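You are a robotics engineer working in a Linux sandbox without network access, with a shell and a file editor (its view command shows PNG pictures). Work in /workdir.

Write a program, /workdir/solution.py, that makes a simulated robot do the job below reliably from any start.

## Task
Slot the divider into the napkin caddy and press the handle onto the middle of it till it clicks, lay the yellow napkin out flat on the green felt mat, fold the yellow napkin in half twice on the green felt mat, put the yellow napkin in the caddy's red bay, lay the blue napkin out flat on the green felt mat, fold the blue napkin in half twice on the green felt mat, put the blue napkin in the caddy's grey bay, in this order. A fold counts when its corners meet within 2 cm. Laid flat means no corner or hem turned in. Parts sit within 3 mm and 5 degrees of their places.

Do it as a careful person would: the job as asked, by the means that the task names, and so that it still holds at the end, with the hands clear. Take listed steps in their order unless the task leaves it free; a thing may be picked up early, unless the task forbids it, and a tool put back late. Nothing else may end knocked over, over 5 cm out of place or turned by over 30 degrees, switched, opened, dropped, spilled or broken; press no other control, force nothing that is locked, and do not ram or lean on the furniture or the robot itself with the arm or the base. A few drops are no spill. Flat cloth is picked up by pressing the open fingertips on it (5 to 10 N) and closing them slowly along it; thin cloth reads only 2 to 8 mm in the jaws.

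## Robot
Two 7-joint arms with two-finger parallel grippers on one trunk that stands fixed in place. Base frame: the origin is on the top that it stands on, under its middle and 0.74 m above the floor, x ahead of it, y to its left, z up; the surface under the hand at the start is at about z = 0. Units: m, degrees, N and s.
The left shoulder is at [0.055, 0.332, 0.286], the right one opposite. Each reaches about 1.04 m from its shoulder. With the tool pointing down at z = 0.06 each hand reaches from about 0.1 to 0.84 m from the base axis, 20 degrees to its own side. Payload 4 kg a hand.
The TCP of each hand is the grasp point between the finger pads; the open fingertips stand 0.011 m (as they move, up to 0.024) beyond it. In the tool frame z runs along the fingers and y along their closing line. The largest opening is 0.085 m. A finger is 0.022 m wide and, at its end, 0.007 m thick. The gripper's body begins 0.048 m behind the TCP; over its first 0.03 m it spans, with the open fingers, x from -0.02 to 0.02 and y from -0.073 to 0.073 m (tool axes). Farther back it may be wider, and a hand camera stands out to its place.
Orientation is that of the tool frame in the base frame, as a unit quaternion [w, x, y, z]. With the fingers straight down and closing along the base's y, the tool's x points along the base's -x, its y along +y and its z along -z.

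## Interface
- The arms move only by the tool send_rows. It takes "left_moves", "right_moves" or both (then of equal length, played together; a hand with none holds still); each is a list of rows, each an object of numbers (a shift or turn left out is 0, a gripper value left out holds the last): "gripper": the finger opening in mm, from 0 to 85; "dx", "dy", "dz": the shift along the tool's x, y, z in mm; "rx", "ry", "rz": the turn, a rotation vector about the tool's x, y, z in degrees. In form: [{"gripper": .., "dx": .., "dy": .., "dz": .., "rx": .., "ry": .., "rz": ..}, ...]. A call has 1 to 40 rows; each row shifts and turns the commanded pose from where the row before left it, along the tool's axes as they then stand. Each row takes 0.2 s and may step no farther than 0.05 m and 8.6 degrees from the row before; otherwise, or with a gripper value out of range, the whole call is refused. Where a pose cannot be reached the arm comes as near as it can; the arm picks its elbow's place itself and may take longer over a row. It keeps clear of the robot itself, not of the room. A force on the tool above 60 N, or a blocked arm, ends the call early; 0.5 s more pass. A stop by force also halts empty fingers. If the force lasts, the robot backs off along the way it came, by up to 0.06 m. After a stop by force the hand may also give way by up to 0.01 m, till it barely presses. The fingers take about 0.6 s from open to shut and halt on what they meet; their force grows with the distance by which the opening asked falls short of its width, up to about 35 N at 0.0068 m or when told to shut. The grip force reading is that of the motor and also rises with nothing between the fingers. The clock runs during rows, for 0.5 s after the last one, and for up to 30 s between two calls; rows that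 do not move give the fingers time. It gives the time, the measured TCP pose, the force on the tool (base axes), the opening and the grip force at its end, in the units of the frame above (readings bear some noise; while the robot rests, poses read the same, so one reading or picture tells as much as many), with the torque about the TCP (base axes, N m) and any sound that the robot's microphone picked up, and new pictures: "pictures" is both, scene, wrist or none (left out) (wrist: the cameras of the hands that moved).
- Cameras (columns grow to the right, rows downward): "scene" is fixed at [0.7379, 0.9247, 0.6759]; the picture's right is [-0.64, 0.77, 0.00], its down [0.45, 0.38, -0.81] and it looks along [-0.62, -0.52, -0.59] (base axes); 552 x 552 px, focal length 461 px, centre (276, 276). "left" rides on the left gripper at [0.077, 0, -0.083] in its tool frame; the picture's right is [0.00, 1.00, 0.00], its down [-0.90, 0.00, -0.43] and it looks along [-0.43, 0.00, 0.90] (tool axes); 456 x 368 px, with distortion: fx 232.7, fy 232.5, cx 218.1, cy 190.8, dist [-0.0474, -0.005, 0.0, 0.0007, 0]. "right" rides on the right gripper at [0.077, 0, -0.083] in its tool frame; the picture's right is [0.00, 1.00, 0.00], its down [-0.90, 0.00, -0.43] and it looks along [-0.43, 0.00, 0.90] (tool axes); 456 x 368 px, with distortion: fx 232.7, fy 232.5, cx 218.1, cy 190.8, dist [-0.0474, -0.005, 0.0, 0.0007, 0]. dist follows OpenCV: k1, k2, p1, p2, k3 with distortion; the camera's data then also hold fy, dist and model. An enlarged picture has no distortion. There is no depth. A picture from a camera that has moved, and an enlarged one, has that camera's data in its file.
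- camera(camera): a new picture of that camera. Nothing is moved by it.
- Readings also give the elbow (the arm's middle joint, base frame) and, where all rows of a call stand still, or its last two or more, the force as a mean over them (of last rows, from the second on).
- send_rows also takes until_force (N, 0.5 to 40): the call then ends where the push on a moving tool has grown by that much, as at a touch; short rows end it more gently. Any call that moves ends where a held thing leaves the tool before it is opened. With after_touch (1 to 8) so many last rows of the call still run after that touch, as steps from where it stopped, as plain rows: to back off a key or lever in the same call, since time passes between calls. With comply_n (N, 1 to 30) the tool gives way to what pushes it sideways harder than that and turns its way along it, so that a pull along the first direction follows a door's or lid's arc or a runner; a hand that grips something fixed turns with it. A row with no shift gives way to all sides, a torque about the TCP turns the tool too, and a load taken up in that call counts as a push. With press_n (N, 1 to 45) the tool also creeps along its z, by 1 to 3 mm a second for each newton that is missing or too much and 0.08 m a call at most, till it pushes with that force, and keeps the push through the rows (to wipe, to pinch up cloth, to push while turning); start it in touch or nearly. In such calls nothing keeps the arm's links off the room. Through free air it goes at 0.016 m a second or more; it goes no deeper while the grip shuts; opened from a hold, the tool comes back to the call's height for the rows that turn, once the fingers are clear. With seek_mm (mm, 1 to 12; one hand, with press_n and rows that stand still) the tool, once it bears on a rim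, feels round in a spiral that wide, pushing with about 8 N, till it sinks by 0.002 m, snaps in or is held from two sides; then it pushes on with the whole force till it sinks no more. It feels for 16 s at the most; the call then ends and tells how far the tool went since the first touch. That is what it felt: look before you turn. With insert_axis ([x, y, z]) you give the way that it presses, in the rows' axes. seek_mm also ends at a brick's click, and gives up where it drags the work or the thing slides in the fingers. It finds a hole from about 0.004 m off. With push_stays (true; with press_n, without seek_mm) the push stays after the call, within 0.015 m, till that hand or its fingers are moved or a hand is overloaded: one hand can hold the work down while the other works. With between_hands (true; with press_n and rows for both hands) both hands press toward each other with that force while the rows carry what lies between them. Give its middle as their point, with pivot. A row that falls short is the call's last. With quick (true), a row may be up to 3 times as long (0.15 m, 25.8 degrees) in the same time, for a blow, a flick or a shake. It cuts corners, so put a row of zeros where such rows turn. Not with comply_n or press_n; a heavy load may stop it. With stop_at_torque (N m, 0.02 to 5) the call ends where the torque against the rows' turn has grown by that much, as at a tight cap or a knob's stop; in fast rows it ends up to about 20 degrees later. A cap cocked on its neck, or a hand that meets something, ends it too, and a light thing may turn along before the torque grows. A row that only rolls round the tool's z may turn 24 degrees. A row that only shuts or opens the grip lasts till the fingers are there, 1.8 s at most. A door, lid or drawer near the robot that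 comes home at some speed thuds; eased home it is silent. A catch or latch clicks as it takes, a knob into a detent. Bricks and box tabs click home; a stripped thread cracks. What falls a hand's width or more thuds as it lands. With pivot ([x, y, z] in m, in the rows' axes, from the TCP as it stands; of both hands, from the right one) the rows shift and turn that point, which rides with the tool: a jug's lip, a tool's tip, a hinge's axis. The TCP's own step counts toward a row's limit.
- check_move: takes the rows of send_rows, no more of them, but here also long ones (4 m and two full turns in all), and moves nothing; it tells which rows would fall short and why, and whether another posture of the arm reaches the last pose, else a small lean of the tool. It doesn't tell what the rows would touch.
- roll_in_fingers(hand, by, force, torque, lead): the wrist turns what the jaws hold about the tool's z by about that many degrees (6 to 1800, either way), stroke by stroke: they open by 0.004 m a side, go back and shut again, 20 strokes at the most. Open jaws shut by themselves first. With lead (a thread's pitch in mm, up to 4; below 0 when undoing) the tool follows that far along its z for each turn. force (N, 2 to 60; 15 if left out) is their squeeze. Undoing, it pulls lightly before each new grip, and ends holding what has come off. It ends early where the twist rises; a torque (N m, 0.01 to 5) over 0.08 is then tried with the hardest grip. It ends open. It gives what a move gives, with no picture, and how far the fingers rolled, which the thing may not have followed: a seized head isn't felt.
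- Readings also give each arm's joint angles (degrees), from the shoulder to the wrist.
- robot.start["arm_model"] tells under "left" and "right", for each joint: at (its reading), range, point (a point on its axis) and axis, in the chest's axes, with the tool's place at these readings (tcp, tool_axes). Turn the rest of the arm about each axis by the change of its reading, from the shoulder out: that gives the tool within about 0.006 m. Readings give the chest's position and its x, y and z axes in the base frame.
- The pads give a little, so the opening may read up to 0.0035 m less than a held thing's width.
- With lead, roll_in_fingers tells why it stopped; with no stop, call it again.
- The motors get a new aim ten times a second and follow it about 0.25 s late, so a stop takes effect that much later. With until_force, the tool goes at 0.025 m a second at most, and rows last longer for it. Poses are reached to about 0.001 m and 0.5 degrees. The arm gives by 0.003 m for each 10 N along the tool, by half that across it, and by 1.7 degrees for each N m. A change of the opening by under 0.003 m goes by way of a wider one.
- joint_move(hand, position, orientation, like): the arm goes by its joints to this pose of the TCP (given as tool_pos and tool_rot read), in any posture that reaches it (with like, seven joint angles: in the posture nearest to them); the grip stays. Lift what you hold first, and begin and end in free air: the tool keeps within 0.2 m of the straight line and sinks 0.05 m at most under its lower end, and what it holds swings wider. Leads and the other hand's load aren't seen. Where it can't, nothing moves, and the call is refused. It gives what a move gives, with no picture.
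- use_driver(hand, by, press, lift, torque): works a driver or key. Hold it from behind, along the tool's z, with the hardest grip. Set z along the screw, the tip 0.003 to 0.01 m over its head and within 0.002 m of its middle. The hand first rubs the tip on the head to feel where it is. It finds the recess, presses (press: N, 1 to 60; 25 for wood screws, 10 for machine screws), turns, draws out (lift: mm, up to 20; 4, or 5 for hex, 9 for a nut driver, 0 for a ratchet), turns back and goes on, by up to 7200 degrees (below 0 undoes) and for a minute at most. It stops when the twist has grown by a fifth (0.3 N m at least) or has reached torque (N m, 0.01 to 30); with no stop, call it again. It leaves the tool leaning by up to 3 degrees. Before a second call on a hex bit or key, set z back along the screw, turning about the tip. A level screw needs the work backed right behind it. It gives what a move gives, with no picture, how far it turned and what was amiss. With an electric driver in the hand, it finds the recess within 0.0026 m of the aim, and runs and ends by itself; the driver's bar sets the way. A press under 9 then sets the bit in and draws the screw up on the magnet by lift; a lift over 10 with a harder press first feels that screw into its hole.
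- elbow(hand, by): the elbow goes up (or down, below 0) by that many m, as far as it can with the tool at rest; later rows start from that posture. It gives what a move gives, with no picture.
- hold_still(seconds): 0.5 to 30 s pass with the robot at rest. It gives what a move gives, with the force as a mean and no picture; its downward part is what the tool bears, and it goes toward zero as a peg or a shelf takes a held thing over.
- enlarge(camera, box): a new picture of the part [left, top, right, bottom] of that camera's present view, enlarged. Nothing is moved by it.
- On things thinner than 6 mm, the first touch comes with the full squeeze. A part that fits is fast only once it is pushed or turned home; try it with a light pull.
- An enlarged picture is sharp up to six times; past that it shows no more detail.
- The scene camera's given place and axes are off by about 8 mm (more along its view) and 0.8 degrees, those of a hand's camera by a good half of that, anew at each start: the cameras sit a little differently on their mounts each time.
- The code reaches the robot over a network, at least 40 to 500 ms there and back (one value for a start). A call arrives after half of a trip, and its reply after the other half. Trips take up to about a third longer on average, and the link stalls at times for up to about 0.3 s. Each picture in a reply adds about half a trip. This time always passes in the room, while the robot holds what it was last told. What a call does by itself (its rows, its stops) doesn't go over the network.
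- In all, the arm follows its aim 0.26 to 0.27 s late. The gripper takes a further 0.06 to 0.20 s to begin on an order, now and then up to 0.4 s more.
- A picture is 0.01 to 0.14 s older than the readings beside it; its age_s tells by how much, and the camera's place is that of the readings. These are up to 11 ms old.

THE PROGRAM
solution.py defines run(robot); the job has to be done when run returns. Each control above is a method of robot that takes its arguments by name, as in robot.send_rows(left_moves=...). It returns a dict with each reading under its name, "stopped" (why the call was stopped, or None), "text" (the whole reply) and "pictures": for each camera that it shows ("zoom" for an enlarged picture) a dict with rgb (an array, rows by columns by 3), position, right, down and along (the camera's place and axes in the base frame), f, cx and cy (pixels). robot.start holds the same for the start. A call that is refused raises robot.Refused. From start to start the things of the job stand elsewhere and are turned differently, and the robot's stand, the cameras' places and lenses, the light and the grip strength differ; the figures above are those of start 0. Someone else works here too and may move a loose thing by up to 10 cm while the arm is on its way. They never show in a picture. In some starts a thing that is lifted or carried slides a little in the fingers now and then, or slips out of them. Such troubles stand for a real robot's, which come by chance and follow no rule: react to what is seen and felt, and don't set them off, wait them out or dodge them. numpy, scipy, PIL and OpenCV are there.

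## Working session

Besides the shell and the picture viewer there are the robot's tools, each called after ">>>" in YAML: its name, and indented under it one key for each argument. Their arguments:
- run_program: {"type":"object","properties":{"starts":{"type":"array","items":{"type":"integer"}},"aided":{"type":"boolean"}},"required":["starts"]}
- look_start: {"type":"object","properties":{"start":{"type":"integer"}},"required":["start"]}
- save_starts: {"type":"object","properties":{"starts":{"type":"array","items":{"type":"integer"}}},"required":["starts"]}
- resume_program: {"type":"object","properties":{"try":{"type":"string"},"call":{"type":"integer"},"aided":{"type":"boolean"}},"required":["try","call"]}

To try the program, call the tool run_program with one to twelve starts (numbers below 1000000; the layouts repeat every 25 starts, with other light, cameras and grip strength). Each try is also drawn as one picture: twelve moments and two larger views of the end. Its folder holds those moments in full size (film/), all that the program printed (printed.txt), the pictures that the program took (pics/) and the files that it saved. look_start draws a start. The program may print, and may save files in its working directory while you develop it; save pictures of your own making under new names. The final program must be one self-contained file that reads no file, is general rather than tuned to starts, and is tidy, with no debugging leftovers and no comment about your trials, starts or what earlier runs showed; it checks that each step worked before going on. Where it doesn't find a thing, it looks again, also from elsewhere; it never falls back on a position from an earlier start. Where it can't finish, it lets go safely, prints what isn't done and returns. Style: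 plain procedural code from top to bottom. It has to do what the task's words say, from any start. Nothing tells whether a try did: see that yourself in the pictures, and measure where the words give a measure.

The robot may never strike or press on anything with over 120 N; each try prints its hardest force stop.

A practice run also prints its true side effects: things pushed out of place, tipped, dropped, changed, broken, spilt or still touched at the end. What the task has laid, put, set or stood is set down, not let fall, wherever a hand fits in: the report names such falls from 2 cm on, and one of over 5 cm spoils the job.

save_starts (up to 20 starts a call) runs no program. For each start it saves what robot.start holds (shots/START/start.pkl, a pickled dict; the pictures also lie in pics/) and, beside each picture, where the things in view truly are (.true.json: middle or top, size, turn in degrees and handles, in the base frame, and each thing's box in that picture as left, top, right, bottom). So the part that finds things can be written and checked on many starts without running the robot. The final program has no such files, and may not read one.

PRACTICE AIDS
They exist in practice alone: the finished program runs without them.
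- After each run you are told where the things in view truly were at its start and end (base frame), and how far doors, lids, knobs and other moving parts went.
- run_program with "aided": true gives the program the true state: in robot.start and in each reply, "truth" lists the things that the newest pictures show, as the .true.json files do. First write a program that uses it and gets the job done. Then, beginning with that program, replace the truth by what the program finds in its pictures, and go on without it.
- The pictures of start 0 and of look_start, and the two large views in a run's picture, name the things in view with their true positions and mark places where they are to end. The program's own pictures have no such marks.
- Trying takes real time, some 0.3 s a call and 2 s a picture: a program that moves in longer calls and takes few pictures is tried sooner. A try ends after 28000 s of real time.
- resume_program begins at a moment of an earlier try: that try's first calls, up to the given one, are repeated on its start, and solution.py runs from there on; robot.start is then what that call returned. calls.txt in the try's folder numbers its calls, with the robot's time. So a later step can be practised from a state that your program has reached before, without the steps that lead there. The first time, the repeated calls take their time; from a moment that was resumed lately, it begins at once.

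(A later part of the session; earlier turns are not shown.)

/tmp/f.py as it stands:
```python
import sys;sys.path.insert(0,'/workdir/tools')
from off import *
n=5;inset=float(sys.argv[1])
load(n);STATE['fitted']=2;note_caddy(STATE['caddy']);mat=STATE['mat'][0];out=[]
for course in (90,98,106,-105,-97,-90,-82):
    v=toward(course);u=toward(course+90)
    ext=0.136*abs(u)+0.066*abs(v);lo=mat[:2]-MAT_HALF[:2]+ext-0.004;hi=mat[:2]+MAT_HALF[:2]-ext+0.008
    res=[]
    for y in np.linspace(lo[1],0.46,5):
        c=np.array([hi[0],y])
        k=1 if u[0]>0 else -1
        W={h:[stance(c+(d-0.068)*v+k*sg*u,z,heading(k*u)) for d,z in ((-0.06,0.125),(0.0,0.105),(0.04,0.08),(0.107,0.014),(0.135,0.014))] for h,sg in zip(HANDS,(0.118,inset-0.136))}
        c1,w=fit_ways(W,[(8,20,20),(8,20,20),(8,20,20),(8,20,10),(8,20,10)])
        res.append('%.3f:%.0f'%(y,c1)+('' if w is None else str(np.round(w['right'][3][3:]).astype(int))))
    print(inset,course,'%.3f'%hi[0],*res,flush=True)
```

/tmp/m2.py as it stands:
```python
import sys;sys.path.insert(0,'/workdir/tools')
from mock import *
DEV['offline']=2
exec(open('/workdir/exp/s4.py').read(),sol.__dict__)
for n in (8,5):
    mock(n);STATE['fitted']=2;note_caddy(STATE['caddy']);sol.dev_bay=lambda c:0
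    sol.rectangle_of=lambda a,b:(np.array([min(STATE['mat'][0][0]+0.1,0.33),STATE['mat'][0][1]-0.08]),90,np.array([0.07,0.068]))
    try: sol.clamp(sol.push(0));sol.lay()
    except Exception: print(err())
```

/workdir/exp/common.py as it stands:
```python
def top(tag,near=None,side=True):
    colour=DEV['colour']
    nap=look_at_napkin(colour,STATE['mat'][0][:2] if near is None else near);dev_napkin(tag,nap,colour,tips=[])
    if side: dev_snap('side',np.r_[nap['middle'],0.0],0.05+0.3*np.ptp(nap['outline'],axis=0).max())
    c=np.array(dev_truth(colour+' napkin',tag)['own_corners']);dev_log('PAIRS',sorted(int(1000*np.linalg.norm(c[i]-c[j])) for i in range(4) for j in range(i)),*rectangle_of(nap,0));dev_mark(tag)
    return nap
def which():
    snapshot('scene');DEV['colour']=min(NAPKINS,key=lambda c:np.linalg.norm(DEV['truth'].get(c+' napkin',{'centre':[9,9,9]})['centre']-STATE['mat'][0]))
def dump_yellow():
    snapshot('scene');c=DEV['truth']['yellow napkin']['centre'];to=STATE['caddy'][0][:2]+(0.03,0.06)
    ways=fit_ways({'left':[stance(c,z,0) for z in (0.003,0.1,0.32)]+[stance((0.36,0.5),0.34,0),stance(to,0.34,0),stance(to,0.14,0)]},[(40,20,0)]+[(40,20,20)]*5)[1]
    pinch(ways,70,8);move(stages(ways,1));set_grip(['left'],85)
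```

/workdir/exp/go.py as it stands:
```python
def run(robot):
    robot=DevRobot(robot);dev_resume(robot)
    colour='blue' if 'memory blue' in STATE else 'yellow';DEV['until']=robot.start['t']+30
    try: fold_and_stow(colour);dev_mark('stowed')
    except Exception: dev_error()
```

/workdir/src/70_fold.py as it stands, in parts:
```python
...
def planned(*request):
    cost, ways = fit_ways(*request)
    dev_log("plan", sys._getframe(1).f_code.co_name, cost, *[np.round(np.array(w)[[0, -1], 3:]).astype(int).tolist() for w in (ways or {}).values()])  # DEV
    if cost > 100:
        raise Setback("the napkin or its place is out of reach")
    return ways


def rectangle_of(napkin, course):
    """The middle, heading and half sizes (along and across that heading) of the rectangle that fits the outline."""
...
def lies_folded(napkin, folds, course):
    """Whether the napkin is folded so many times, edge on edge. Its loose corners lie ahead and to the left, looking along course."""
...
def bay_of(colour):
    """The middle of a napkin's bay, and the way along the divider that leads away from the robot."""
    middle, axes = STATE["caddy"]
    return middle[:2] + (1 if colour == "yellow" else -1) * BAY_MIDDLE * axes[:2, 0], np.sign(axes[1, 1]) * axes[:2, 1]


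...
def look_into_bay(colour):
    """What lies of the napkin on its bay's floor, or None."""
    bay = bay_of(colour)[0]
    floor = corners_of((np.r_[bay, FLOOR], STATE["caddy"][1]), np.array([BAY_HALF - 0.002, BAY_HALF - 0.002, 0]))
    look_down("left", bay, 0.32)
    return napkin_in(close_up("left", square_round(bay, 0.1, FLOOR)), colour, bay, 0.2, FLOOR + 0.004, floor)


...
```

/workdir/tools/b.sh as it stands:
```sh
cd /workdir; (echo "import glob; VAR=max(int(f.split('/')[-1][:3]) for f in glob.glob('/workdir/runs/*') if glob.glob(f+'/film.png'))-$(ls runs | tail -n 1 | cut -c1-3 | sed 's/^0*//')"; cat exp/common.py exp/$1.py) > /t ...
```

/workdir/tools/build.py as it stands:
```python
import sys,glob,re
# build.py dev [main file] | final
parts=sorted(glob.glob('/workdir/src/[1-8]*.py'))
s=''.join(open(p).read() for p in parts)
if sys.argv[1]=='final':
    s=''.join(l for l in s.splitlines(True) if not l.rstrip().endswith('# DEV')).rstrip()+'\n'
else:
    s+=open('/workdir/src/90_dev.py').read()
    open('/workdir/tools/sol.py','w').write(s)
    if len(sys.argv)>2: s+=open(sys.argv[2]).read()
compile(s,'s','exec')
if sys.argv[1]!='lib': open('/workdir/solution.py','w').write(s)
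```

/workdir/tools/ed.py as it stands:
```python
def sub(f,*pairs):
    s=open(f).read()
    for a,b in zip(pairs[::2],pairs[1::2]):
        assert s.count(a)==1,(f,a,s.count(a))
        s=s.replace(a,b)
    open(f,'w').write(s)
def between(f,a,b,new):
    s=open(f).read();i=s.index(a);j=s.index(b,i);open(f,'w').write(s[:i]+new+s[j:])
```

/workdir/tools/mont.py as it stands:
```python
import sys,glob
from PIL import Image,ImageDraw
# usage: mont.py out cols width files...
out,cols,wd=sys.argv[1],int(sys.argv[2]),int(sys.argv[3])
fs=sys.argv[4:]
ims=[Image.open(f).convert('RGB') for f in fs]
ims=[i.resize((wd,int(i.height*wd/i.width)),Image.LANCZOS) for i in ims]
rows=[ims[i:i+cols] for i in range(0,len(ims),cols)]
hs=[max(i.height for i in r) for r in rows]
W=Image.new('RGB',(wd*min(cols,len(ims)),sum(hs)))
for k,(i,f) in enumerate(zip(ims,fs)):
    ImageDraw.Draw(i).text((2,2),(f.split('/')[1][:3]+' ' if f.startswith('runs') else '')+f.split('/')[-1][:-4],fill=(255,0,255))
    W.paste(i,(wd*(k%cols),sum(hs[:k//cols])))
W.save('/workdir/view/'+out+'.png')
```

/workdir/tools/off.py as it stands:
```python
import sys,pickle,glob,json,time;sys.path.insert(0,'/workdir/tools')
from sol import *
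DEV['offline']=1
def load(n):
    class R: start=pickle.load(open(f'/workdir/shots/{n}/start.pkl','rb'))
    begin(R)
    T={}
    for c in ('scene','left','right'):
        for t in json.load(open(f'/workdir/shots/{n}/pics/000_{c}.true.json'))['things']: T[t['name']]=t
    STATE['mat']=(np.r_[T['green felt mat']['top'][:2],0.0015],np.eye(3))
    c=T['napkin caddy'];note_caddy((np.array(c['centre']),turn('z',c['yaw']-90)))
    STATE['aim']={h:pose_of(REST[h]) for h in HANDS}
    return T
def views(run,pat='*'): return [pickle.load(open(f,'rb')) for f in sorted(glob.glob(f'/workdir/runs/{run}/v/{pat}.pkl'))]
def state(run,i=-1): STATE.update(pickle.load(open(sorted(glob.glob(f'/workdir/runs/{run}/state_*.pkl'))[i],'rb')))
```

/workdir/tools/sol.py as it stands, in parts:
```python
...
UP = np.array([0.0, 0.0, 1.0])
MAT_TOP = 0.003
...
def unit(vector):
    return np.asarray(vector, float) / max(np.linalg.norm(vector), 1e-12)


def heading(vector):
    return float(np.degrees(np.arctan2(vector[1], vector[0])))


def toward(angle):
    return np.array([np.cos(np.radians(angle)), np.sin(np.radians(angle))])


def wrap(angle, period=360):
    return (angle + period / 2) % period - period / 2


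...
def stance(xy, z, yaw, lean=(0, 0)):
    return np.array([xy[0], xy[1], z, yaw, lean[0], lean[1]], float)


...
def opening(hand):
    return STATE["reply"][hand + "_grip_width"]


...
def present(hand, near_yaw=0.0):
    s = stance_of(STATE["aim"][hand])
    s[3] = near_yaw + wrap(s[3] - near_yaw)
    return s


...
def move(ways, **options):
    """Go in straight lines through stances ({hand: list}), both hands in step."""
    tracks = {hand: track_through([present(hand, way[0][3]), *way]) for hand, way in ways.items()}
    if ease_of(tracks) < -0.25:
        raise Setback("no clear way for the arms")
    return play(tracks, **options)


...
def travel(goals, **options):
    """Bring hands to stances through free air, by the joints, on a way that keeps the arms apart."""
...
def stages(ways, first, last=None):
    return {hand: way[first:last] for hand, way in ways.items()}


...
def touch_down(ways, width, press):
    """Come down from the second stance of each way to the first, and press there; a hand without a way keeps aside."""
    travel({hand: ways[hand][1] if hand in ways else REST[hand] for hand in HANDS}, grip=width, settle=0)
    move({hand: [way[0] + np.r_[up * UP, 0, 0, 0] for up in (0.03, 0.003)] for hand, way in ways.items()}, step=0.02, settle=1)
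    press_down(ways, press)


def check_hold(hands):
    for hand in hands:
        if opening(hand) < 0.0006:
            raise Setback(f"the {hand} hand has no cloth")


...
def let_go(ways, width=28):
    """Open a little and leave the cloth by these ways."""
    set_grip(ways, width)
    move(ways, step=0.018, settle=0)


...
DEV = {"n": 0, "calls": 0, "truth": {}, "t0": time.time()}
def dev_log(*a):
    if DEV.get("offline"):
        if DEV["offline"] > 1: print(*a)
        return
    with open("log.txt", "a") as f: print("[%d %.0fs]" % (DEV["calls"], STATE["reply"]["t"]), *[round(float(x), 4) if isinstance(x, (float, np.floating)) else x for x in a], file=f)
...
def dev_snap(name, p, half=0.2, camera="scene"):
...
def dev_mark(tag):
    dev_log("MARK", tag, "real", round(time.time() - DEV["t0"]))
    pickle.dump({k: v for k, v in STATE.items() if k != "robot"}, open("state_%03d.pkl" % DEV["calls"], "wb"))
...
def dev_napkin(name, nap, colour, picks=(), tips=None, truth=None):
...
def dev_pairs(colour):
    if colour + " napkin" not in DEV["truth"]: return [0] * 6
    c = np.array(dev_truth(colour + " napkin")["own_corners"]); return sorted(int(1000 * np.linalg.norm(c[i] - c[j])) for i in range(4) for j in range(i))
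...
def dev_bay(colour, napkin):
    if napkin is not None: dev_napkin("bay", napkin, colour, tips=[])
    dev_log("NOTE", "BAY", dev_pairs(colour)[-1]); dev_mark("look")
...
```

```bash
cd /workdir; cp src/70_fold.py exp/old_fold3.py; cat > exp/t1.py <<'E'
BITE=[0.02,0.02,0.014,0.014,0.028,0.028][VAR%6]
STOWING_ARC = [(-0.135, 0.2, 0), (-0.135, 0.135, 0), (-0.06, 0.11, 8), (0.015, 0.06, 16), (0.05, 0.022, 16), (0.06, 0.014, 12), (0.058, 0.05, 8), (0.05, 0.12, 0)]
def rel(tag,p,half=0.1):
    dev_snap(tag,p,half);c=np.array(DEV['truth'][DEV['colour']+' napkin']['own_corners'])*1000
    dev_log('NOTE',tag,dev_pairs(DEV['colour'])[-1],'w%.1f'%(1000*opening('left')),*['%d,%d,%d'%tuple(q) for q in c-c.mean(0)*[1,1,0]])
def plan_stowing(colour, flips):
    bay, out = bay_of(colour)
    return planned({"left": [stance(bay + s * out, z, heading(out) + 90, -pitch * out) for s, z, pitch in STOWING_ARC]},
                   [(5, 10, 16)] * 3 + [(0, 6, 8)] * 5, flips)
def stow(colour,napkin):
    middle, course, half = rectangle_of(napkin, 0)
    along=toward(course);width=BITE+0.01;hold=middle+(BITE-half[0])*along
    rel('before',middle)
    wanted=[stance(hold-width/2*along,z,course+90) for z in (MAT_TOP,0.07)]+[stance(hold+s*along,z,course+90) for s,z in ((0,MAT_TOP),(0.02,0.07),(0.07,0.14),(0.08,0.2))]
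    ways=planned({'left':wanted},[(0,18,0),(0,18,5),(0,18,0)]+[(5,18,10)]*3)
    touch_down(ways,1000*width,6)
    move({'left':[present('left',ways['left'][0][3])+np.r_[(width/2-0.002)*along,0,0,0,0]]},step=0.002,grip=(1000*width,0),press_n=6,settle=3)
    rel('pinch',middle)
    move(stages(ways,3),step=0.018,settle=4)
    rel('lift',present('left')[:3]-0.07*UP)
    above = plan_stowing(colour, (0, 180))["left"][0]
    flips = [180 * (abs(wrap(above[3])) < 90)]
    travel({"left": above}, step=0.025, settle=4)
    rel('hang',present('left')[:3]-0.07*UP);dev_mark('hang')
    check_hold(["left"])
    ways = plan_stowing(colour, flips)
    move(stages(ways, 0, -2), step=0.015)
    rel('laid',np.r_[bay_of(colour)[0],0.02],0.12)
    let_go(stages(ways, -2),20)
    nap=look_into_bay(colour);dev_bay(colour,nap);lies_folded(nap,2,-90);rel('end',np.r_[bay_of(colour)[0],0.02],0.12)
    raise TimeoutError
E
cat exp/go.py >> exp/t1.py; bash tools/b.sh t1; cat /tmp/m.py; cat tools/mock.py
```

```text
05:22:17
import sys;sys.path.insert(0,'/workdir/tools')
from mock import *
DEV['offline']=1;DEV['colour']='x';sol.refind_caddy=lambda v:None
sol.dev_log=lambda *a: print(a[1][:6],"%.0f"%a[2],end=' | ') if a[0]=='plan' else None
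for n in map(int,sys.argv[1:]):
    mock(n);STATE['fitted']=2;note_caddy(STATE['caddy']);print('\n',n,end=' ')
    try:
        c=first_fold(flat_middle()+0.136*np.array([[1,1],[-1,1],[-1,-1],[1,-1]]));look_down('left',c,0.46,0)
        sol.front_end=lambda c,e:e;sol.rectangle_of=lambda n,k:(n,0,(0.137,0.066));c=second_fold('x',c);look_down('left',c,0.46,0)
        for col in NAPKINS:
            sol.rectangle_of=lambda n,k:(n,0,(0.069,0.066));stow(col,c);travel(REST)
    except Exception: print(err())
from off import *
import sol
class Mock:
    Refused=KeyError
    def __init__(s):
        s.r=dict(STATE['reply']);s.pose={h:STATE['aim'][h] for h in HANDS};STATE['robot']=s;STATE['reply']=s.send_rows(left_moves=[{}])
    def send_rows(s,**k):
        r=dict(s.r);r['stopped']=None
        for h in HANDS:
            p,m=s.pose[h];assert len(k.get(h+'_moves',[]))<=40
            for row in k.get(h+'_moves',[]):
                d=np.array([row.get(a,0) for a in ('dx','dy','dz')])/1e3;w=np.array([row.get(a,0) for a in ('rx','ry','rz')])
                assert k.get('quick') or (np.linalg.norm(d)<=0.05 and np.linalg.norm(w)<=8.6),row
                p=p+m@d;m=m@Rotation.from_rotvec(w,degrees=True).as_matrix()
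                if 'gripper' in row: assert 0<=row['gripper']<=85;r[h+'_grip_width']=max(row['gripper']/1e3,0.0025)
            s.pose[h]=p,m;r[h+'_tool_pos']=list(p);r[h+'_tool_rot']=list(np.roll(Rotation.from_matrix(m).as_quat(),1))
            r[h+'_contact_force']=r[h+'_mean force']=np.array([0,0,k.get('press_n',0)]);r[h+'_elbow']=solve_arm(h,p[None],m[None])[1][0]
        r['t']+=0.5+0.2*max(len(k.get(h+'_moves',[])) for h in HANDS);s.r=r;return r
def mock(n):
    T=load(n);Mock();STATE['front']=STATE['mat'][0][0]+0.223
    sol.snapshot=sol.close_up=sol.dev_snap=sol.dev_mark=sol.dev_tips=lambda *a,**k:None
    return T
def err():
    e=sys.exc_info();return repr(e[1])+' '+">".join("%s:%d"%(f.name,f.lineno) for f in traceback.extract_tb(e[2])[-4:])
```

```bash
cd /workdir; python3 - <<'E'
import sys; sys.path.insert(0,'tools')
from ed import *
sub('exp/t1.py','heading(out) + 90, -pitch','heading(out) - 90, -pitch','''    above = plan_stowing(colour, (0, 180))["left"][0]
    flips = [180 * (abs(wrap(above[3])) < 90)]
''','','''    rel('before',middle)
''','''    rel('before',middle)
    above = plan_stowing(colour, (0, 180))["left"][0]
    flips = [180 * (abs(wrap(above[3])) > 90)]
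''','[(5,18,10)]*3)','[(5,18,10)]*3,flips)')
E
bash tools/b.sh t1; cp solution.py tools/sol.py; sed 's/^DEV\[.offline.\]=1;/DEV["offline"]=1;sol.rel=lambda *a:0;sol.look_into_bay=sol.dev_bay=sol.lies_folded=lambda *a:0;/; s/"%.0f"%a\[2\],/"%.0f"%a[2],a[3][0] if a[1]=="stow" else "",/; s/stow(col,c);travel(REST)/exec("try: stow(col,c)\\nexcept TimeoutError: pass");travel(REST)/' /tmp/m.py > /tmp/m2.py; python3 /tmp/m2.py 0 1 3 5 9 10 12 19 24 | cut -c1-5,45-
```

```text
05:22:28

 0 fia 0  | plan_s 3  | stow 5 [270, 0, 22] | plan_s 3  | plan_s 0  | stow 12 [90, 0, 14] | plan_s 0  | 
 1 fia 0  | plan_s 3  | stow 5 [270, 0, 22] | plan_s 3  | plan_s 1  | stow 5 [270, 0, 22] | plan_s 1  | 
 3 fia 0  | plan_s 0  | stow 9 [90, 0, -29] | plan_s 0  | plan_s 1  | stow 10 [270, 0, 29] | plan_s 1  | 
 5 fia 0  | plan_s 0  | stow 21 [90, 0, -36] | plan_s 0  | plan_s 1  | stow 29 [270, 0, 36] | plan_s 1  | 
 9 fia 0  | plan_s 0  | stow 20 [90, 0, -36] | plan_s 0  | plan_s 1  | stow 30 [270, 0, 36] | plan_s 1  | 
 10 f_a 0  | plan_s 1  | stow 30 [270, 0, 36] | plan_s 1  | plan_s 1  | stow 30 [270, 0, 36] | plan_s 1  | 
 12 f_a 0  | plan_s 1  | stow 30 [270, 0, 36] | plan_s 1  | plan_s 0  | stow 21 [90, 0, -36] | plan_s 0  | 
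 19 f_a 0  | plan_s 0  | stow 21 [90, 0, -36] | plan_s 0  | plan_s 1  | stow 30 [270, 0, 36] | plan_s 1  | 
 24 f_a 0  | plan_s 0  | stow 20 [90, 0, -36] | plan_s 0  | plan_s 1  | stow 30 [270, 0, 36] | plan_s 1  | 
```

>>> resume_program:
  try: "086_start969"
  call: 113
  aided: true

```text
start 969: the program ran to its end; ended at 360 s after 33 calls; force stops 0; side effects: none; picture: runs/088_start969/film.png
truly, at the start (base frame, m): napkin caddy middle [0.18, 0.725, 0.02], turned 94.0 degrees; caddy divider middle [0.095, 0.72, 0.044], turned 94.0 degrees; caddy handle middle [0.27, 0.731, 0.017], turned 104.0 degrees; yellow napkin middle [0.334, 0.145, 0.018], its own corners [[0.347, 0.042, 0.001], [0.384, 0.124, 0.001], [0.259, 0.236, 0.004], [0.288, 0.112, 0.001]], 32% lying open; green felt mat top [0.2, 0.425, 0.003], turned 90.0 degrees; caddy's red bay top [0.27, 0.731, 0.006], turned 94.0 degrees; blue napkin middle [0.054, 0.13, 0.017], its own corners [[0.047, 0.086, 0.004], [-0.024, 0.167, 0.014], [-0.01, 0.245, 0.001], [0.138, 0.134, 0.002]], 36% lying open; caddy's grey bay top [0.089, 0.719, 0.006], turned 94.0 degrees; teal sock middle [0.22, -0.06, 0.004], its own corners (two of the hem, then the upper outer ends) [[0.363, -0.092, 0.005], [0.226, 0.006, 0.005], [0.069, -0.072, 0.006], [0.097, -0.122, 0.007]], the middle of its top edge [0.249, -0.064, 0.001], 100% lying open; teal sock middle [0.22, -0.165, 0.004], its own corners (two of the hem, then the upper outer ends) [[0.363, -0.197, 0.005], [0.226, -0.099, 0.005], [0.069, -0.177, 0.006], [0.097, -0.227, 0.007]], the middle of its top edge [0.249, -0.169, 0.001], 100% lying open
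truly, at the end (base frame, m): napkin caddy middle [0.18, 0.725, 0.02], turned 94.0 degrees; caddy divider middle [0.095, 0.72, 0.044], turned 94.0 degrees; caddy handle middle [0.088, 0.72, 0.058], turned 104.0 degrees; yellow napkin middle [0.256, 0.416, 0.008], its own corners [[0.192, 0.263, 0.007], [0.336, 0.378, 0.004], [0.348, 0.562, 0.004], [0.277, 0.302, 0.01]], 47% lying open; green felt mat top [0.2, 0.425, 0.003], turned 90.0 degrees; caddy's red bay top [0.27, 0.731, 0.006], turned 94.0 degrees; blue napkin middle [0.054, 0.13, 0.017], its own corners [[0.047, 0.086, 0.004], [-0.024, 0.167, 0.014], [-0.01, 0.245, 0.001], [0.138, 0.134, 0.002]], 36% lying open; caddy's grey bay top [0.089, 0.719, 0.006], turned 94.0 degrees; teal sock middle [0.22, -0.06, 0.004], its own corners (two of the hem, then the upper outer ends) [[0.363, -0.092, 0.005], [0.226, 0.006, 0.005], [0.069, -0.072, 0.006], [0.097, -0.122, 0.007]], the middle of its top edge [0.249, -0.064, 0.001], 100% lying open; teal sock middle [0.22, -0.165, 0.004], its own corners (two of the hem, then the upper outer ends) [[0.363, -0.197, 0.005], [0.226, -0.099, 0.005], [0.069, -0.177, 0.006], [0.097, -0.227, 0.007]], the middle of its top edge [0.249, -0.169, 0.001], 100% lying open
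Setback: stopped in row 18 (left hand): the held thing left the tool; the commanded pose is now the measured one
```

```bash
cd /workdir; R=$(ls -d runs/* | tail -1); grep -E "NOTE|ERROR|plan" $R/log.txt | cut -c1-170; python3 tools/mont.py a 4 300 $R/d/*{before,pinch,lift,hang,laid,bay,end}.png
```

```text
[116 292s] NOTE F2@116 6
[116 292s] NOTE rect 141 137 g4 b12
[117 292s] NOTE before 6 w84.7 0,4,7 -1,-1,4 2,0,6 0,-1,7
[117 292s] plan plan_stowing 0.0104 [[183, 0, 0], [183, 0, 0]]
[117 292s] plan stow 17.9111 [[274, -2, 36], [274, -7, 7]]
[122 303s] NOTE pinch 14 w7.6 -5,7,6 0,-3,4 4,-2,6 0,0,6
[124 308s] NOTE lift 57 w1.6 -1,12,49 -15,6,51 1,-9,4 15,-8,5
[125 312s] ERROR Setback('stopped in row 18 (left hand): the held thing left the tool; the commanded pose is now the measured one') attempt:1777 > advance:1812 > stow:199
[130 319s] NOTE BAY 90
[135 327s] NOTE F2@135 90
[135 327s] NOTE rect 127 158 g23 b22
[135 327s] NOTE rect 127 158 g23
[146 359s] ERROR TimeoutError() fold_and_stow:1828 > <genexpr>:1828 > attempt:1777 > advance:1809 > dev_look:1945Traceback (most recent call last):
  File "/workdir/tools/mont.py", line 6, in <module>
    ims=[Image.open(f).convert('RGB') for f in fs]
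         ~~~~~~~~~~^^^
    fp = builtins.open(filename, "rb")
FileNotFoundError: [Errno 2] No such file or directory: 'runs/088_start969/d/*hang.png'
```

View /workdir/view/a.png

```text
The path /workdir/view/a.png does not exist. Please provide a valid path.
```

```bash
cd /workdir; R=$(ls -d runs/* | tail -1); sed -n 2,9p $R/calls.log | cut -c1-150; python3 tools/mont.py a 3 400 $R/d/*{before,pinch,lift}.png
```

```text
118 297.4 stow>touch_down>travel [16]  L 229.1,312.0,91.1 w30.4 F0.5,0.0,0.5 j26/-16 R 349.3,-99.7,243.4 w29.5 F0.0,-0.2,0.0 j12/11  
119 299.4 stow>touch_down>move [7]  L 227.7,317.8,31.5 w30.4 F0.6,-0.5,2.7 j43/-8  
120 300.6 stow>touch_down>press_down [3] {'press_n': 6} L 227.6,318.3,31.0 w30.4 F0.0,-1.2,7.2 j43/-7  
121 303.2 advance>stow>move [10] {'press_n': 6} L 239.3,320.7,31.7 w7.6 F-2.7,0.1,6.8 j43/-7  
123 307.7 advance>stow>move [19]  L 325.5,326.7,223.5 w1.6 F0.2,0.0,-0.8 j8/-33  
125 311.8 advance>stow>travel [40]  L 338.3,426.9,222.3 w0.0 F0.1,0.3,-0.8 j8/-11 stopped in row 18 (left hand): the held thing left the tool; the com
126 313.0 attempt>clear_hands>set_grip [2]  L 338.3,426.7,222.2 w24.9 F-0.1,-0.3,0.0 j8/-11  
127 315.0 <genexpr>>attempt>clear_hands [7]  L 338.3,426.7,222.2 w24.9 F0.2,-0.7,0.2 j8/-11 R 349.3,-99.7,243.5 w29.5 F-0.8,-0.1,-0.3 j12/11  
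```

View /workdir/view/a.png

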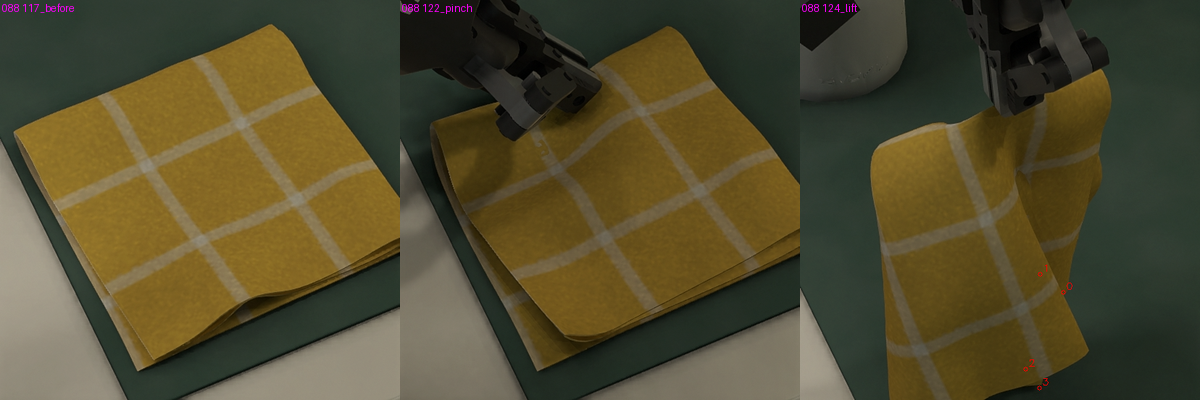

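```bash
cd /workdir; sed -i 's/^BITE=.*/BITE=[0.032,0.045][VAR%2]/; s/width=BITE+0.01;/width=BITE+0.013;/; s/\]+30$/]-95/' exp/t1.py; tail -n 4 exp/t1.py | head -2; bash tools/b.sh t1; cat > tools/sh.sh <<'E'
cd /workdir; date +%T; F=""; for R in $(ls -d runs/* | tail -$1); do grep -E "NOTE|ERROR" $R/log.txt | grep -v "Timeout\|F2@" | cut -d']' -f2- | sed 's/ NOTE//' | cut -c1-110 | tr '\n' '|'; echo; for k in ${2:-pinch lift laid bay}; do F="$F $(ls $R/d/*_$k.png 2>/dev/null | head -1)"; done; done; python3 tools/mont.py a ${3:-4} ${4:-300} $F
E
```

```text
    robot=DevRobot(robot);dev_resume(robot)
    colour='blue' if 'memory blue' in STATE else 'yellow';DEV['until']=robot.start['t']-95
05:37:27
```

>>> resume_program:
  try: "086_start969"
  call: 113
  aided: true

```text
start 969: the program ran to its end; ended at 331 s after 22 calls; force stops 0; side effects: none; picture: runs/089_start969/film.png
truly, at the start (base frame, m): napkin caddy middle [0.18, 0.725, 0.02], turned 94.0 degrees; caddy divider middle [0.095, 0.72, 0.044], turned 94.0 degrees; caddy handle middle [0.27, 0.731, 0.017], turned 104.0 degrees; yellow napkin middle [0.334, 0.145, 0.018], its own corners [[0.347, 0.042, 0.001], [0.384, 0.124, 0.001], [0.259, 0.236, 0.004], [0.288, 0.112, 0.001]], 32% lying open; green felt mat top [0.2, 0.425, 0.003], turned 90.0 degrees; caddy's red bay top [0.27, 0.731, 0.006], turned 94.0 degrees; blue napkin middle [0.054, 0.13, 0.017], its own corners [[0.047, 0.086, 0.004], [-0.024, 0.167, 0.014], [-0.01, 0.245, 0.001], [0.138, 0.134, 0.002]], 36% lying open; caddy's grey bay top [0.089, 0.719, 0.006], turned 94.0 degrees; teal sock middle [0.22, -0.06, 0.004], its own corners (two of the hem, then the upper outer ends) [[0.363, -0.092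, 0.005], [0.226, 0.006, 0.005], [0.069, -0.072, 0.006], [0.097, -0.122, 0.007]], the middle of its top edge [0.249, -0.064, 0.001], 100% lying open; teal sock middle [0.22, -0.165, 0.004], its own corners (two of the hem, then the upper outer ends) [[0.363, -0.197, 0.005], [0.226, -0.099, 0.005], [0.069, -0.177, 0.006], [0.097, -0.227, 0.007]], the middle of its top edge [0.249, -0.169, 0.001], 100% lying open
truly, at the end (base frame, m): napkin caddy middle [0.18, 0.725, 0.02], turned 94.0 degrees; caddy divider middle [0.095, 0.72, 0.044], turned 94.0 degrees; caddy handle middle [0.088, 0.72, 0.058], turned 104.0 degrees; yellow napkin middle [0.256, 0.733, 0.012], its own corners [[0.347, 0.694, 0.007], [0.279, 0.654, 0.009], [0.297, 0.653, 0.01], [0.298, 0.655, 0.017]], 29% lying open; green felt mat top [0.2, 0.425, 0.003], turned 90.0 degrees; caddy's red bay top [0.27, 0.731, 0.006], turned 94.0 degrees; blue napkin middle [0.054, 0.13, 0.017], its own corners [[0.047, 0.086, 0.004], [-0.024, 0.167, 0.014], [-0.01, 0.245, 0.001], [0.138, 0.134, 0.002]], 36% lying open; teal sock middle [0.22, -0.06, 0.004], its own corners (two of the hem, then the upper outer ends) [[0.363, -0.092, 0.005], [0.226, 0.006, 0.005], [0.069, -0.072, 0.006], [0.097, -0.122, 0.007]], the middle of its top edge [0.249, -0.064, 0.001], 100% lying open; teal sock middle [0.22, -0.165, 0.004], its own corners (two of the hem, then the upper outer ends) [[0.363, -0.197, 0.005], [0.226, -0.099, 0.005], [0.069, -0.177, 0.006], [0.097, -0.227, 0.007]], the middle of its top edge [0.249, -0.169, 0.001], 100% lying open
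```

>>> resume_program:
  try: "086_start969"
  call: 113
  aided: true

```text
start 969: the program ran to its end; ended at 333 s after 23 calls; force stops 0; side effects: none; picture: runs/090_start969/film.png
truly, at the start (base frame, m): napkin caddy middle [0.18, 0.725, 0.02], turned 94.0 degrees; caddy divider middle [0.095, 0.72, 0.044], turned 94.0 degrees; caddy handle middle [0.27, 0.731, 0.017], turned 104.0 degrees; yellow napkin middle [0.334, 0.145, 0.018], its own corners [[0.347, 0.042, 0.001], [0.384, 0.124, 0.001], [0.259, 0.236, 0.004], [0.288, 0.112, 0.001]], 32% lying open; green felt mat top [0.2, 0.425, 0.003], turned 90.0 degrees; caddy's red bay top [0.27, 0.731, 0.006], turned 94.0 degrees; blue napkin middle [0.054, 0.13, 0.017], its own corners [[0.047, 0.086, 0.004], [-0.024, 0.167, 0.014], [-0.01, 0.245, 0.001], [0.138, 0.134, 0.002]], 36% lying open; caddy's grey bay top [0.089, 0.719, 0.006], turned 94.0 degrees; teal sock middle [0.22, -0.06, 0.004], its own corners (two of the hem, then the upper outer ends) [[0.363, -0.092, 0.005], [0.226, 0.006, 0.005], [0.069, -0.072, 0.006], [0.097, -0.122, 0.007]], the middle of its top edge [0.249, -0.064, 0.001], 100% lying open; teal sock middle [0.22, -0.165, 0.004], its own corners (two of the hem, then the upper outer ends) [[0.363, -0.197, 0.005], [0.226, -0.099, 0.005], [0.069, -0.177, 0.006], [0.097, -0.227, 0.007]], the middle of its top edge [0.249, -0.169, 0.001], 100% lying open
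truly, at the end (base frame, m): napkin caddy middle [0.18, 0.725, 0.02], turned 94.0 degrees; caddy divider middle [0.095, 0.72, 0.044], turned 94.0 degrees; caddy handle middle [0.088, 0.72, 0.058], turned 104.0 degrees; yellow napkin middle [0.246, 0.732, 0.017], its own corners [[0.268, 0.67, 0.01], [0.239, 0.641, 0.012], [0.243, 0.641, 0.019], [0.267, 0.668, 0.009]], 21% lying open; green felt mat top [0.2, 0.425, 0.003], turned 90.0 degrees; caddy's red bay top [0.27, 0.731, 0.006], turned 94.0 degrees; blue napkin middle [0.054, 0.13, 0.017], its own corners [[0.047, 0.086, 0.004], [-0.024, 0.167, 0.014], [-0.01, 0.245, 0.001], [0.138, 0.134, 0.002]], 36% lying open; teal sock middle [0.22, -0.06, 0.004], its own corners (two of the hem, then the upper outer ends) [[0.363, -0.092, 0.005], [0.226, 0.006, 0.005], [0.069, -0.072, 0.006], [0.097, -0.122, 0.007]], the middle of its top edge [0.249, -0.064, 0.001], 100% lying open; teal sock middle [0.22, -0.165, 0.004], its own corners (two of the hem, then the upper outer ends) [[0.363, -0.197, 0.005], [0.226, -0.099, 0.005], [0.069, -0.177, 0.006], [0.097, -0.227, 0.007]], the middle of its top edge [0.249, -0.169, 0.001], 100% lying open
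```

```bash
cd /workdir; bash tools/sh.sh 2
```

```text
05:43:43
 rect 141 137 g4 b13| before 6 w84.8 0,4,7 -1,-1,4 2,0,6 0,-1,7| pinch 24 w4.8 -11,10,5 2,-5,4 7,-4,5 1,0,7| lift 54 w4.0 9,32,89 -10,-12,66 -4,-9,60 5,-9,61| hang 52 w3.6 26,-5,85 -19,10,66 -1,4,58 -4,-8,59| laid 75 w4.6 39,28,7 -25,-9,9 -7,-10,10 -6,-8,17| BAY 78| rect 135 148 g28 b42| end 78 w85.1 41,30,7 -26,-10,9 -8,-11,10 -7,-9,17|
 rect 141 137 g4 b13| before 6 w84.8 0,4,7 -1,-1,4 2,0,6 0,-1,7| pinch 8 w5.3 0,5,6 -2,-3,4 3,-1,5 -1,-1,6| lift 26 w4.9 -6,11,76 4,-12,70 6,-7,63 -4,7,78| hang 40 w4.1 9,-12,76 -8,12,54 -11,8,48 11,-7,75| laid 41 w3.4 14,15,11 -15,-14,15 -11,-14,21 12,13,10| BAY 41| rect 149 103 g29 b15| end 41 w85.2 13,15,10 -15,-14,12 -11,-14,19 12,13,9|
```

View /workdir/view/a.png

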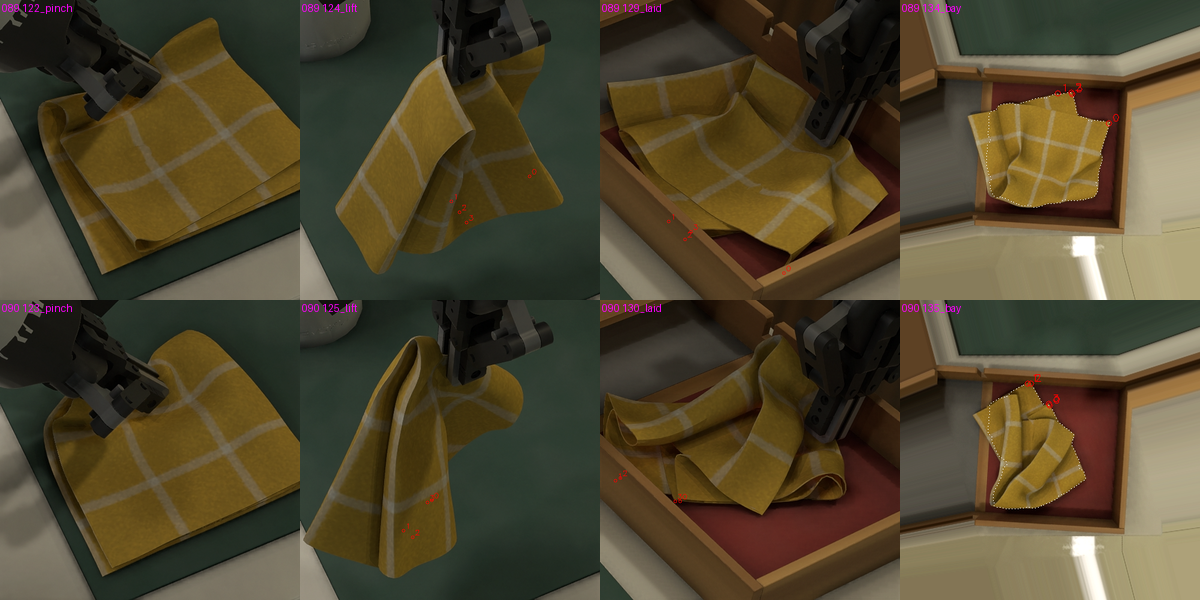

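```bash
cd /workdir; for f in s1 s2 s3 s4; do echo "## $f"; cut -c1-260 exp/$f.py | head -n 14; done; ls -d runs/0[4-8]* | sed 's/runs.//; s/_start/:/' | awk -F: '{a[$1]=a[$1]" "$2} END{for(k in a) print k, substr(a[k],1,9)}' | sort | tr '\n' ';'
```

```text
## s1
def run(robot):
    robot=DevRobot(robot);dev_resume(robot)
    DEV.update([dict(lean=5),dict(lean=5,end=180),dict(lean=5,end=-90)][VAR])
    colour='blue' if 'memory blue' in STATE else 'yellow';DEV['until']=robot.start['t']-90
    try: fold_and_stow(colour);dev_mark('stowed')
    except Exception: dev_error()
## s2
def share():
    t=np.array(STATE['reply']['left_ft_torque']);f=np.array(STATE['reply']['left_contact_force']);return round(1000*(t[0]-0.022*f[1])/f[2]),f[1],f[2]
def stow2(nap,end=0,depth=0.056,lean=3,lean1=6,press=12,pitch=0,flip=False,drag=0):
    middle,course,half=rectangle_of(nap,90);out=toward(course+end);edge=middle+half[0]*out;w0=1000*depth+6
    ways={'left':[stance(edge+(0.006-depth)/2*out,z,course-90,-lean*out) for z in (MAT_TOP,0.07)]+[stance(edge-s*out,z,course-90) for s,z in ((0.062,0.05),(0.1,0.11),(0.1,0.2))]}
    ways=planned(ways,[(0,5,0),(5,10,5),(5,10,8)]+[(10,10,10)]*2,[0])
    touch_down(ways,w0,press);send({'left':[{'dz':0.0}]*2},press_n=press);dev_log('W',opening('left'),measured('left')[0][2],share())
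    for k,mms in enumerate(np.linspace(w0,0,9)[1:].reshape(2,4)):
        inw=STATE['aim']['left'][1].T@np.r_[-out,0];rx=(lean1-lean)/8*-np.sign(inw[1])
        rows=[dict(zip(('gripper','dx','dy','dz','rx'),(float(mm),*(inw*(w0/2-3+drag)/8).tolist(),float(rx)))) for mm in mms]
        send({'left':rows+[{'dz':0.0}]*(1+2*k)},press_n=press);dev_log('W',opening('left'),measured('left')[0][1:],share(),present('left')[4:])
        dev_snap('shut',present('left')[:3]+0.01*UP,0.08);dev_truth('yellow napkin')
    move(stages(ways,2),step=0.02)
    bay,o=bay_of('yellow')
## s3
def stow3(nap,depth=0.045,press=8,flipped=False,colour='yellow',tilt=0):
    middle,course,half=rectangle_of(nap,90);apex=middle+half[0]*toward(course)+half[1]*toward(course-90);out=unit(apex-middle)
    apex=nap['outline'][np.argmax(nap['outline']@out)];yaw=heading(out)+90
    ways={'left':edge_stances(apex,out,depth)+[stance(apex-s*out,z,yaw) for s,z in ((depth+0.006,0.05),(0.1,0.13),(0.15,0.19),(0.15,0.25))]}
    ways=planned(ways,[(0,5,0),(5,10,5),(5,10,8)]+[(10,10,10)]*3);flip=180*round(wrap(ways['left'][0][3]-yaw)/180)+180*flipped
    take_edge(ways,out,depth,press,tilt);dev_log('W',opening('left'));dev_pairs('yellow')
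    move(stages(ways,2),step=0.02);dev_snap('hang',present('left')[:3]-0.07*UP,0.12);dev_log('NOTE','H',dev_pairs('yellow')[-1],opening('left'))
    bay,along=bay_of(colour);o=unit(along+unit(STATE['caddy'][0][:2]-bay));L=0.195-depth
    arc=[(-0.17,0.25),(-0.17,L+0.012),(-0.08,L-0.015),(0,0.085),(L-0.0975,0.025),(0.072,0.025),(0.06,0.12)]
    ways=planned({'left':[stance(bay+s*o,z,heading(o)+90) for s,z in arc]},[(5,10,16)]*3+[(0,10,10)]*4,[flip])
    travel({'left':ways['left'][0]},step=0.025);dev_snap('hang',present('left')[:3]-0.07*UP,0.12);dev_log('NOTE','H',dev_pairs('yellow')[-1])
    move(stages(ways,1,3),step=0.015);dev_snap('drag',np.r_[bay-0.07*o,0.06],0.14)
    move(stages(ways,3,-2),step=0.015);dev_pairs('yellow');let_go(stages(ways,-2),44);dev_bay(colour)
def run(robot):
## s4
def push(nap,over=0.038):
    middle,course,half=rectangle_of(nap,90);out=toward(course-90);front=STATE['mat'][0][0]+0.223
    a=middle-(half[1]+0.014)*out;b=np.array([front+over-2*half[1],middle[1]])
    wanted=[stance(p,z,yaw,-20*toward(yaw)) for p,z,yaw in ((a,0.06,course-90),(a,MAT_TOP,course-90),(b,MAT_TOP,0),(b-(0.03,0),0.06,0))]
    ways=planned({'left':wanted},[(0,5,0)]*4);way=ways['left']
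    touch_down({'left':way[1::-1]},70,5)
    move({'left':[present('left',way[1][3])+way[2]-way[1]]},step=0.007,press_n=5,settle=0)
    dev_snap('pushed',np.r_[b+(0.07,0),0.0],0.1);dev_pairs('yellow')
    move(stages(ways,3),step=0.02,settle=0,grip=80)
    return np.array([front,middle[1]])
def clamp(edge,w=80):
    def by_lower(x,z,w):
        short=0.013*(w/85)**2;return stance(edge+(x-0.766*w/2000-0.643*short,0),z+0.643*w/2000-0.766*short,90,(-40,0))
    wanted=[by_lower(0.06,0.05,w),by_lower(0.06,-0.035,w),by_lower(0.008,-0.035,w),by_lower(0.006,0.004,w),by_lower(0.006,0.004,0)]
040  300 301 ;041  300 302 ;042  312;043  312;044  312;045  312;046  312;047  312;048  312;049  312;050  400 401 ;051  408;052  408;053  408;054  408;055  408;056  408;057  408;058  408;059  408;060  408;061  408;062  408;063  408;064  408;065  408;066  408;067  500 502 ;068  502 503 ;069  503;070  503;071  600 601 ;072  616 700 ;073  806 808 ;074  900 901 ;075  927 928 ;076  931;077  931;078  931;079  931;080  931;081  931;082  931;083  931;084  931;085  931;086  962 963 ;087  974 975 ;088  969;089  969;
```

```bash
cd /workdir; cat > exp/t2.py <<'E'
OFF_MIDDLE=[0.027,0.048][VAR%2]
def rel(tag,p,half=0.1):
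    dev_snap(tag,p,half);c=np.array(DEV['truth'][DEV['colour']+' napkin']['own_corners'])*1000
    dev_log('NOTE',tag,dev_pairs(DEV['colour'])[-1],*['%d,%d,%d'%tuple(q) for q in c-c.mean(0)*[1,1,0]])
def plan_stowing(colour, flips):
    bay, out = bay_of(colour)
    yaw = heading(out) + 90;side=toward(yaw);d=unit(0.05*out+OFF_MIDDLE*side);k=(0.114*d@out+(0.068+OFF_MIDDLE)*d@side)/0.125
    g=bay+0.033*out+OFF_MIDDLE*side
    return planned({"left": [stance(g+(s-0.029)*k*d, 0.018+(z-0.018)*k, yaw, -pitch * out) for s, z, pitch in STOWING_ARC]},
                   [(5, 10, 16)] * 3 + [(0, 6, 10)] * 4, flips)
def dev_bay(colour,napkin):
    dev_napkin("bay", napkin, colour, tips=[]);lies_folded(napkin,2,90);rel('end',np.r_[bay_of(colour)[0],0.02],0.12);dev_mark('look');raise TimeoutError
E
sed 's/+30$/-95/' exp/go.py >> exp/t2.py; bash tools/b.sh t2
```

```text
05:44:16
```

>>> resume_program:
  try: "086_start969"
  call: 113
  aided: true

```text
start 969: the program ran to its end; ended at 345 s after 35 calls; force stops 0; side effects: none; picture: runs/091_start969/film.png
truly, at the start (base frame, m): napkin caddy middle [0.18, 0.725, 0.02], turned 94.0 degrees; caddy divider middle [0.095, 0.72, 0.044], turned 94.0 degrees; caddy handle middle [0.27, 0.731, 0.017], turned 104.0 degrees; yellow napkin middle [0.334, 0.145, 0.018], its own corners [[0.347, 0.042, 0.001], [0.384, 0.124, 0.001], [0.259, 0.236, 0.004], [0.288, 0.112, 0.001]], 32% lying open; green felt mat top [0.2, 0.425, 0.003], turned 90.0 degrees; caddy's red bay top [0.27, 0.731, 0.006], turned 94.0 degrees; blue napkin middle [0.054, 0.13, 0.017], its own corners [[0.047, 0.086, 0.004], [-0.024, 0.167, 0.014], [-0.01, 0.245, 0.001], [0.138, 0.134, 0.002]], 36% lying open; caddy's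 grey bay top [0.089, 0.719, 0.006], turned 94.0 degrees; teal sock middle [0.22, -0.06, 0.004], its own corners (two of the hem, then the upper outer ends) [[0.363, -0.092, 0.005], [0.226, 0.006, 0.005], [0.069, -0.072, 0.006], [0.097, -0.122, 0.007]], the middle of its top edge [0.249, -0.064, 0.001], 100% lying open; teal sock middle [0.22, -0.165, 0.004], its own corners (two of the hem, then the upper outer ends) [[0.363, -0.197, 0.005], [0.226, -0.099, 0.005], [0.069, -0.177, 0.006], [0.097, -0.227, 0.007]], the middle of its top edge [0.249, -0.169, 0.001], 100% lying open
truly, at the end (base frame, m): napkin caddy middle [0.18, 0.725, 0.02], turned 94.0 degrees; caddy divider middle [0.095, 0.72, 0.044], turned 94.0 degrees; caddy handle middle [0.088, 0.72, 0.058], turned 104.0 degrees; yellow napkin middle [0.267, 0.741, 0.008], its own corners [[0.191, 0.792, 0.01], [0.199, 0.799, 0.007], [0.199, 0.801, 0.009], [0.196, 0.797, 0.009]], 27% lying open; green felt mat top [0.2, 0.425, 0.003], turned 90.0 degrees; caddy's red bay top [0.27, 0.731, 0.006], turned 94.0 degrees; blue napkin middle [0.054, 0.13, 0.017], its own corners [[0.047, 0.086, 0.004], [-0.024, 0.167, 0.014], [-0.01, 0.245, 0.001], [0.138, 0.134, 0.002]], 36% lying open; caddy's grey bay top [0.089, 0.719, 0.006], turned 94.0 degrees; teal sock middle [0.22, -0.06, 0.004], its own corners (two of the hem, then the upper outer ends) [[0.363, -0.092, 0.005], [0.226, 0.006, 0.005], [0.069, -0.072, 0.006], [0.097, -0.122, 0.007]], the middle of its top edge [0.249, -0.064, 0.001], 100% lying open; teal sock middle [0.22, -0.165, 0.004], its own corners (two of the hem, then the upper outer ends) [[0.363, -0.197, 0.005], [0.226, -0.099, 0.005], [0.069, -0.177, 0.006], [0.097, -0.227, 0.007]], the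 middle of its top edge [0.249, -0.169, 0.001], 100% lying open
```

>>> resume_program:
  try: "086_start969"
  call: 113
  aided: true

```text
start 969: the program ran to its end; ended at 346 s after 35 calls; force stops 0; side effects: none; picture: runs/092_start969/film.png
truly, at the start (base frame, m): napkin caddy middle [0.18, 0.725, 0.02], turned 94.0 degrees; caddy divider middle [0.095, 0.72, 0.044], turned 94.0 degrees; caddy handle middle [0.27, 0.731, 0.017], turned 104.0 degrees; yellow napkin middle [0.334, 0.145, 0.018], its own corners [[0.347, 0.042, 0.001], [0.384, 0.124, 0.001], [0.259, 0.236, 0.004], [0.288, 0.112, 0.001]], 32% lying open; green felt mat top [0.2, 0.425, 0.003], turned 90.0 degrees; caddy's red bay top [0.27, 0.731, 0.006], turned 94.0 degrees; blue napkin middle [0.054, 0.13, 0.017], its own corners [[0.047, 0.086, 0.004], [-0.024, 0.167, 0.014], [-0.01, 0.245, 0.001], [0.138, 0.134, 0.002]], 36% lying open; caddy's grey bay top [0.089, 0.719, 0.006], turned 94.0 degrees; teal sock middle [0.22, -0.06, 0.004], its own corners (two of the hem, then the upper outer ends) [[0.363, -0.092, 0.005], [0.226, 0.006, 0.005], [0.069, -0.072, 0.006], [0.097, -0.122, 0.007]], the middle of its top edge [0.249, -0.064, 0.001], 100% lying open; teal sock middle [0.22, -0.165, 0.004], its own corners (two of the hem, then the upper outer ends) [[0.363, -0.197, 0.005], [0.226, -0.099, 0.005], [0.069, -0.177, 0.006], [0.097, -0.227, 0.007]], the middle of its top edge [0.249, -0.169, 0.001], 100% lying open
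truly, at the end (base frame, m): napkin caddy middle [0.18, 0.725, 0.02], turned 94.0 degrees; caddy divider middle [0.095, 0.72, 0.044], turned 94.0 degrees; caddy handle middle [0.088, 0.72, 0.058], turned 104.0 degrees; yellow napkin middle [0.268, 0.742, 0.013], its own corners [[0.196, 0.798, 0.01], [0.2, 0.8, 0.007], [0.202, 0.803, 0.009], [0.2, 0.8, 0.009]], 25% lying open; green felt mat top [0.2, 0.425, 0.003], turned 90.0 degrees; caddy's red bay top [0.27, 0.731, 0.006], turned 94.0 degrees; blue napkin middle [0.054, 0.13, 0.017], its own corners [[0.047, 0.086, 0.004], [-0.024, 0.167, 0.014], [-0.01, 0.245, 0.001], [0.138, 0.134, 0.002]], 36% lying open; teal sock middle [0.22, -0.06, 0.004], its own corners (two of the hem, then the upper outer ends) [[0.363, -0.092, 0.005], [0.226, 0.006, 0.005], [0.069, -0.072, 0.006], [0.097, -0.122, 0.007]], the middle of its top edge [0.249, -0.064, 0.001], 100% lying open; teal sock middle [0.22, -0.165, 0.004], its own corners (two of the hem, then the upper outer ends) [[0.363, -0.197, 0.005], [0.226, -0.099, 0.005], [0.069, -0.177, 0.006], [0.097, -0.227, 0.007]], the middle of its top edge [0.249, -0.169, 0.001], 100% lying open
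```

```bash
cd /workdir; bash tools/sh.sh 2 "hang laid bay end"
```

```text
05:50:49
 rect 141 137 g4 b13| ov 19 17 21 19| end -1 2 136| end 14 2 139| PU 7 ov 29 27 31 29| end 4 2 138| W 0.0033| H 10 0.0028| L 10| rect 136 137 g3 b13| end 12 -5,-5,10 2,1,7 2,3,9 0,0,9|
 rect 141 137 g4 b13| ov 18 16 21 19| end -3 2 137| end 17 1 139| PU 9 ov 31 27 30 30| end 7 1 139| W 0.0044| H 9 0.0038| L 8| rect 133 137 g17 b11| end 7 -3,-2,10 0,0,7 2,2,9 0,0,9|
```

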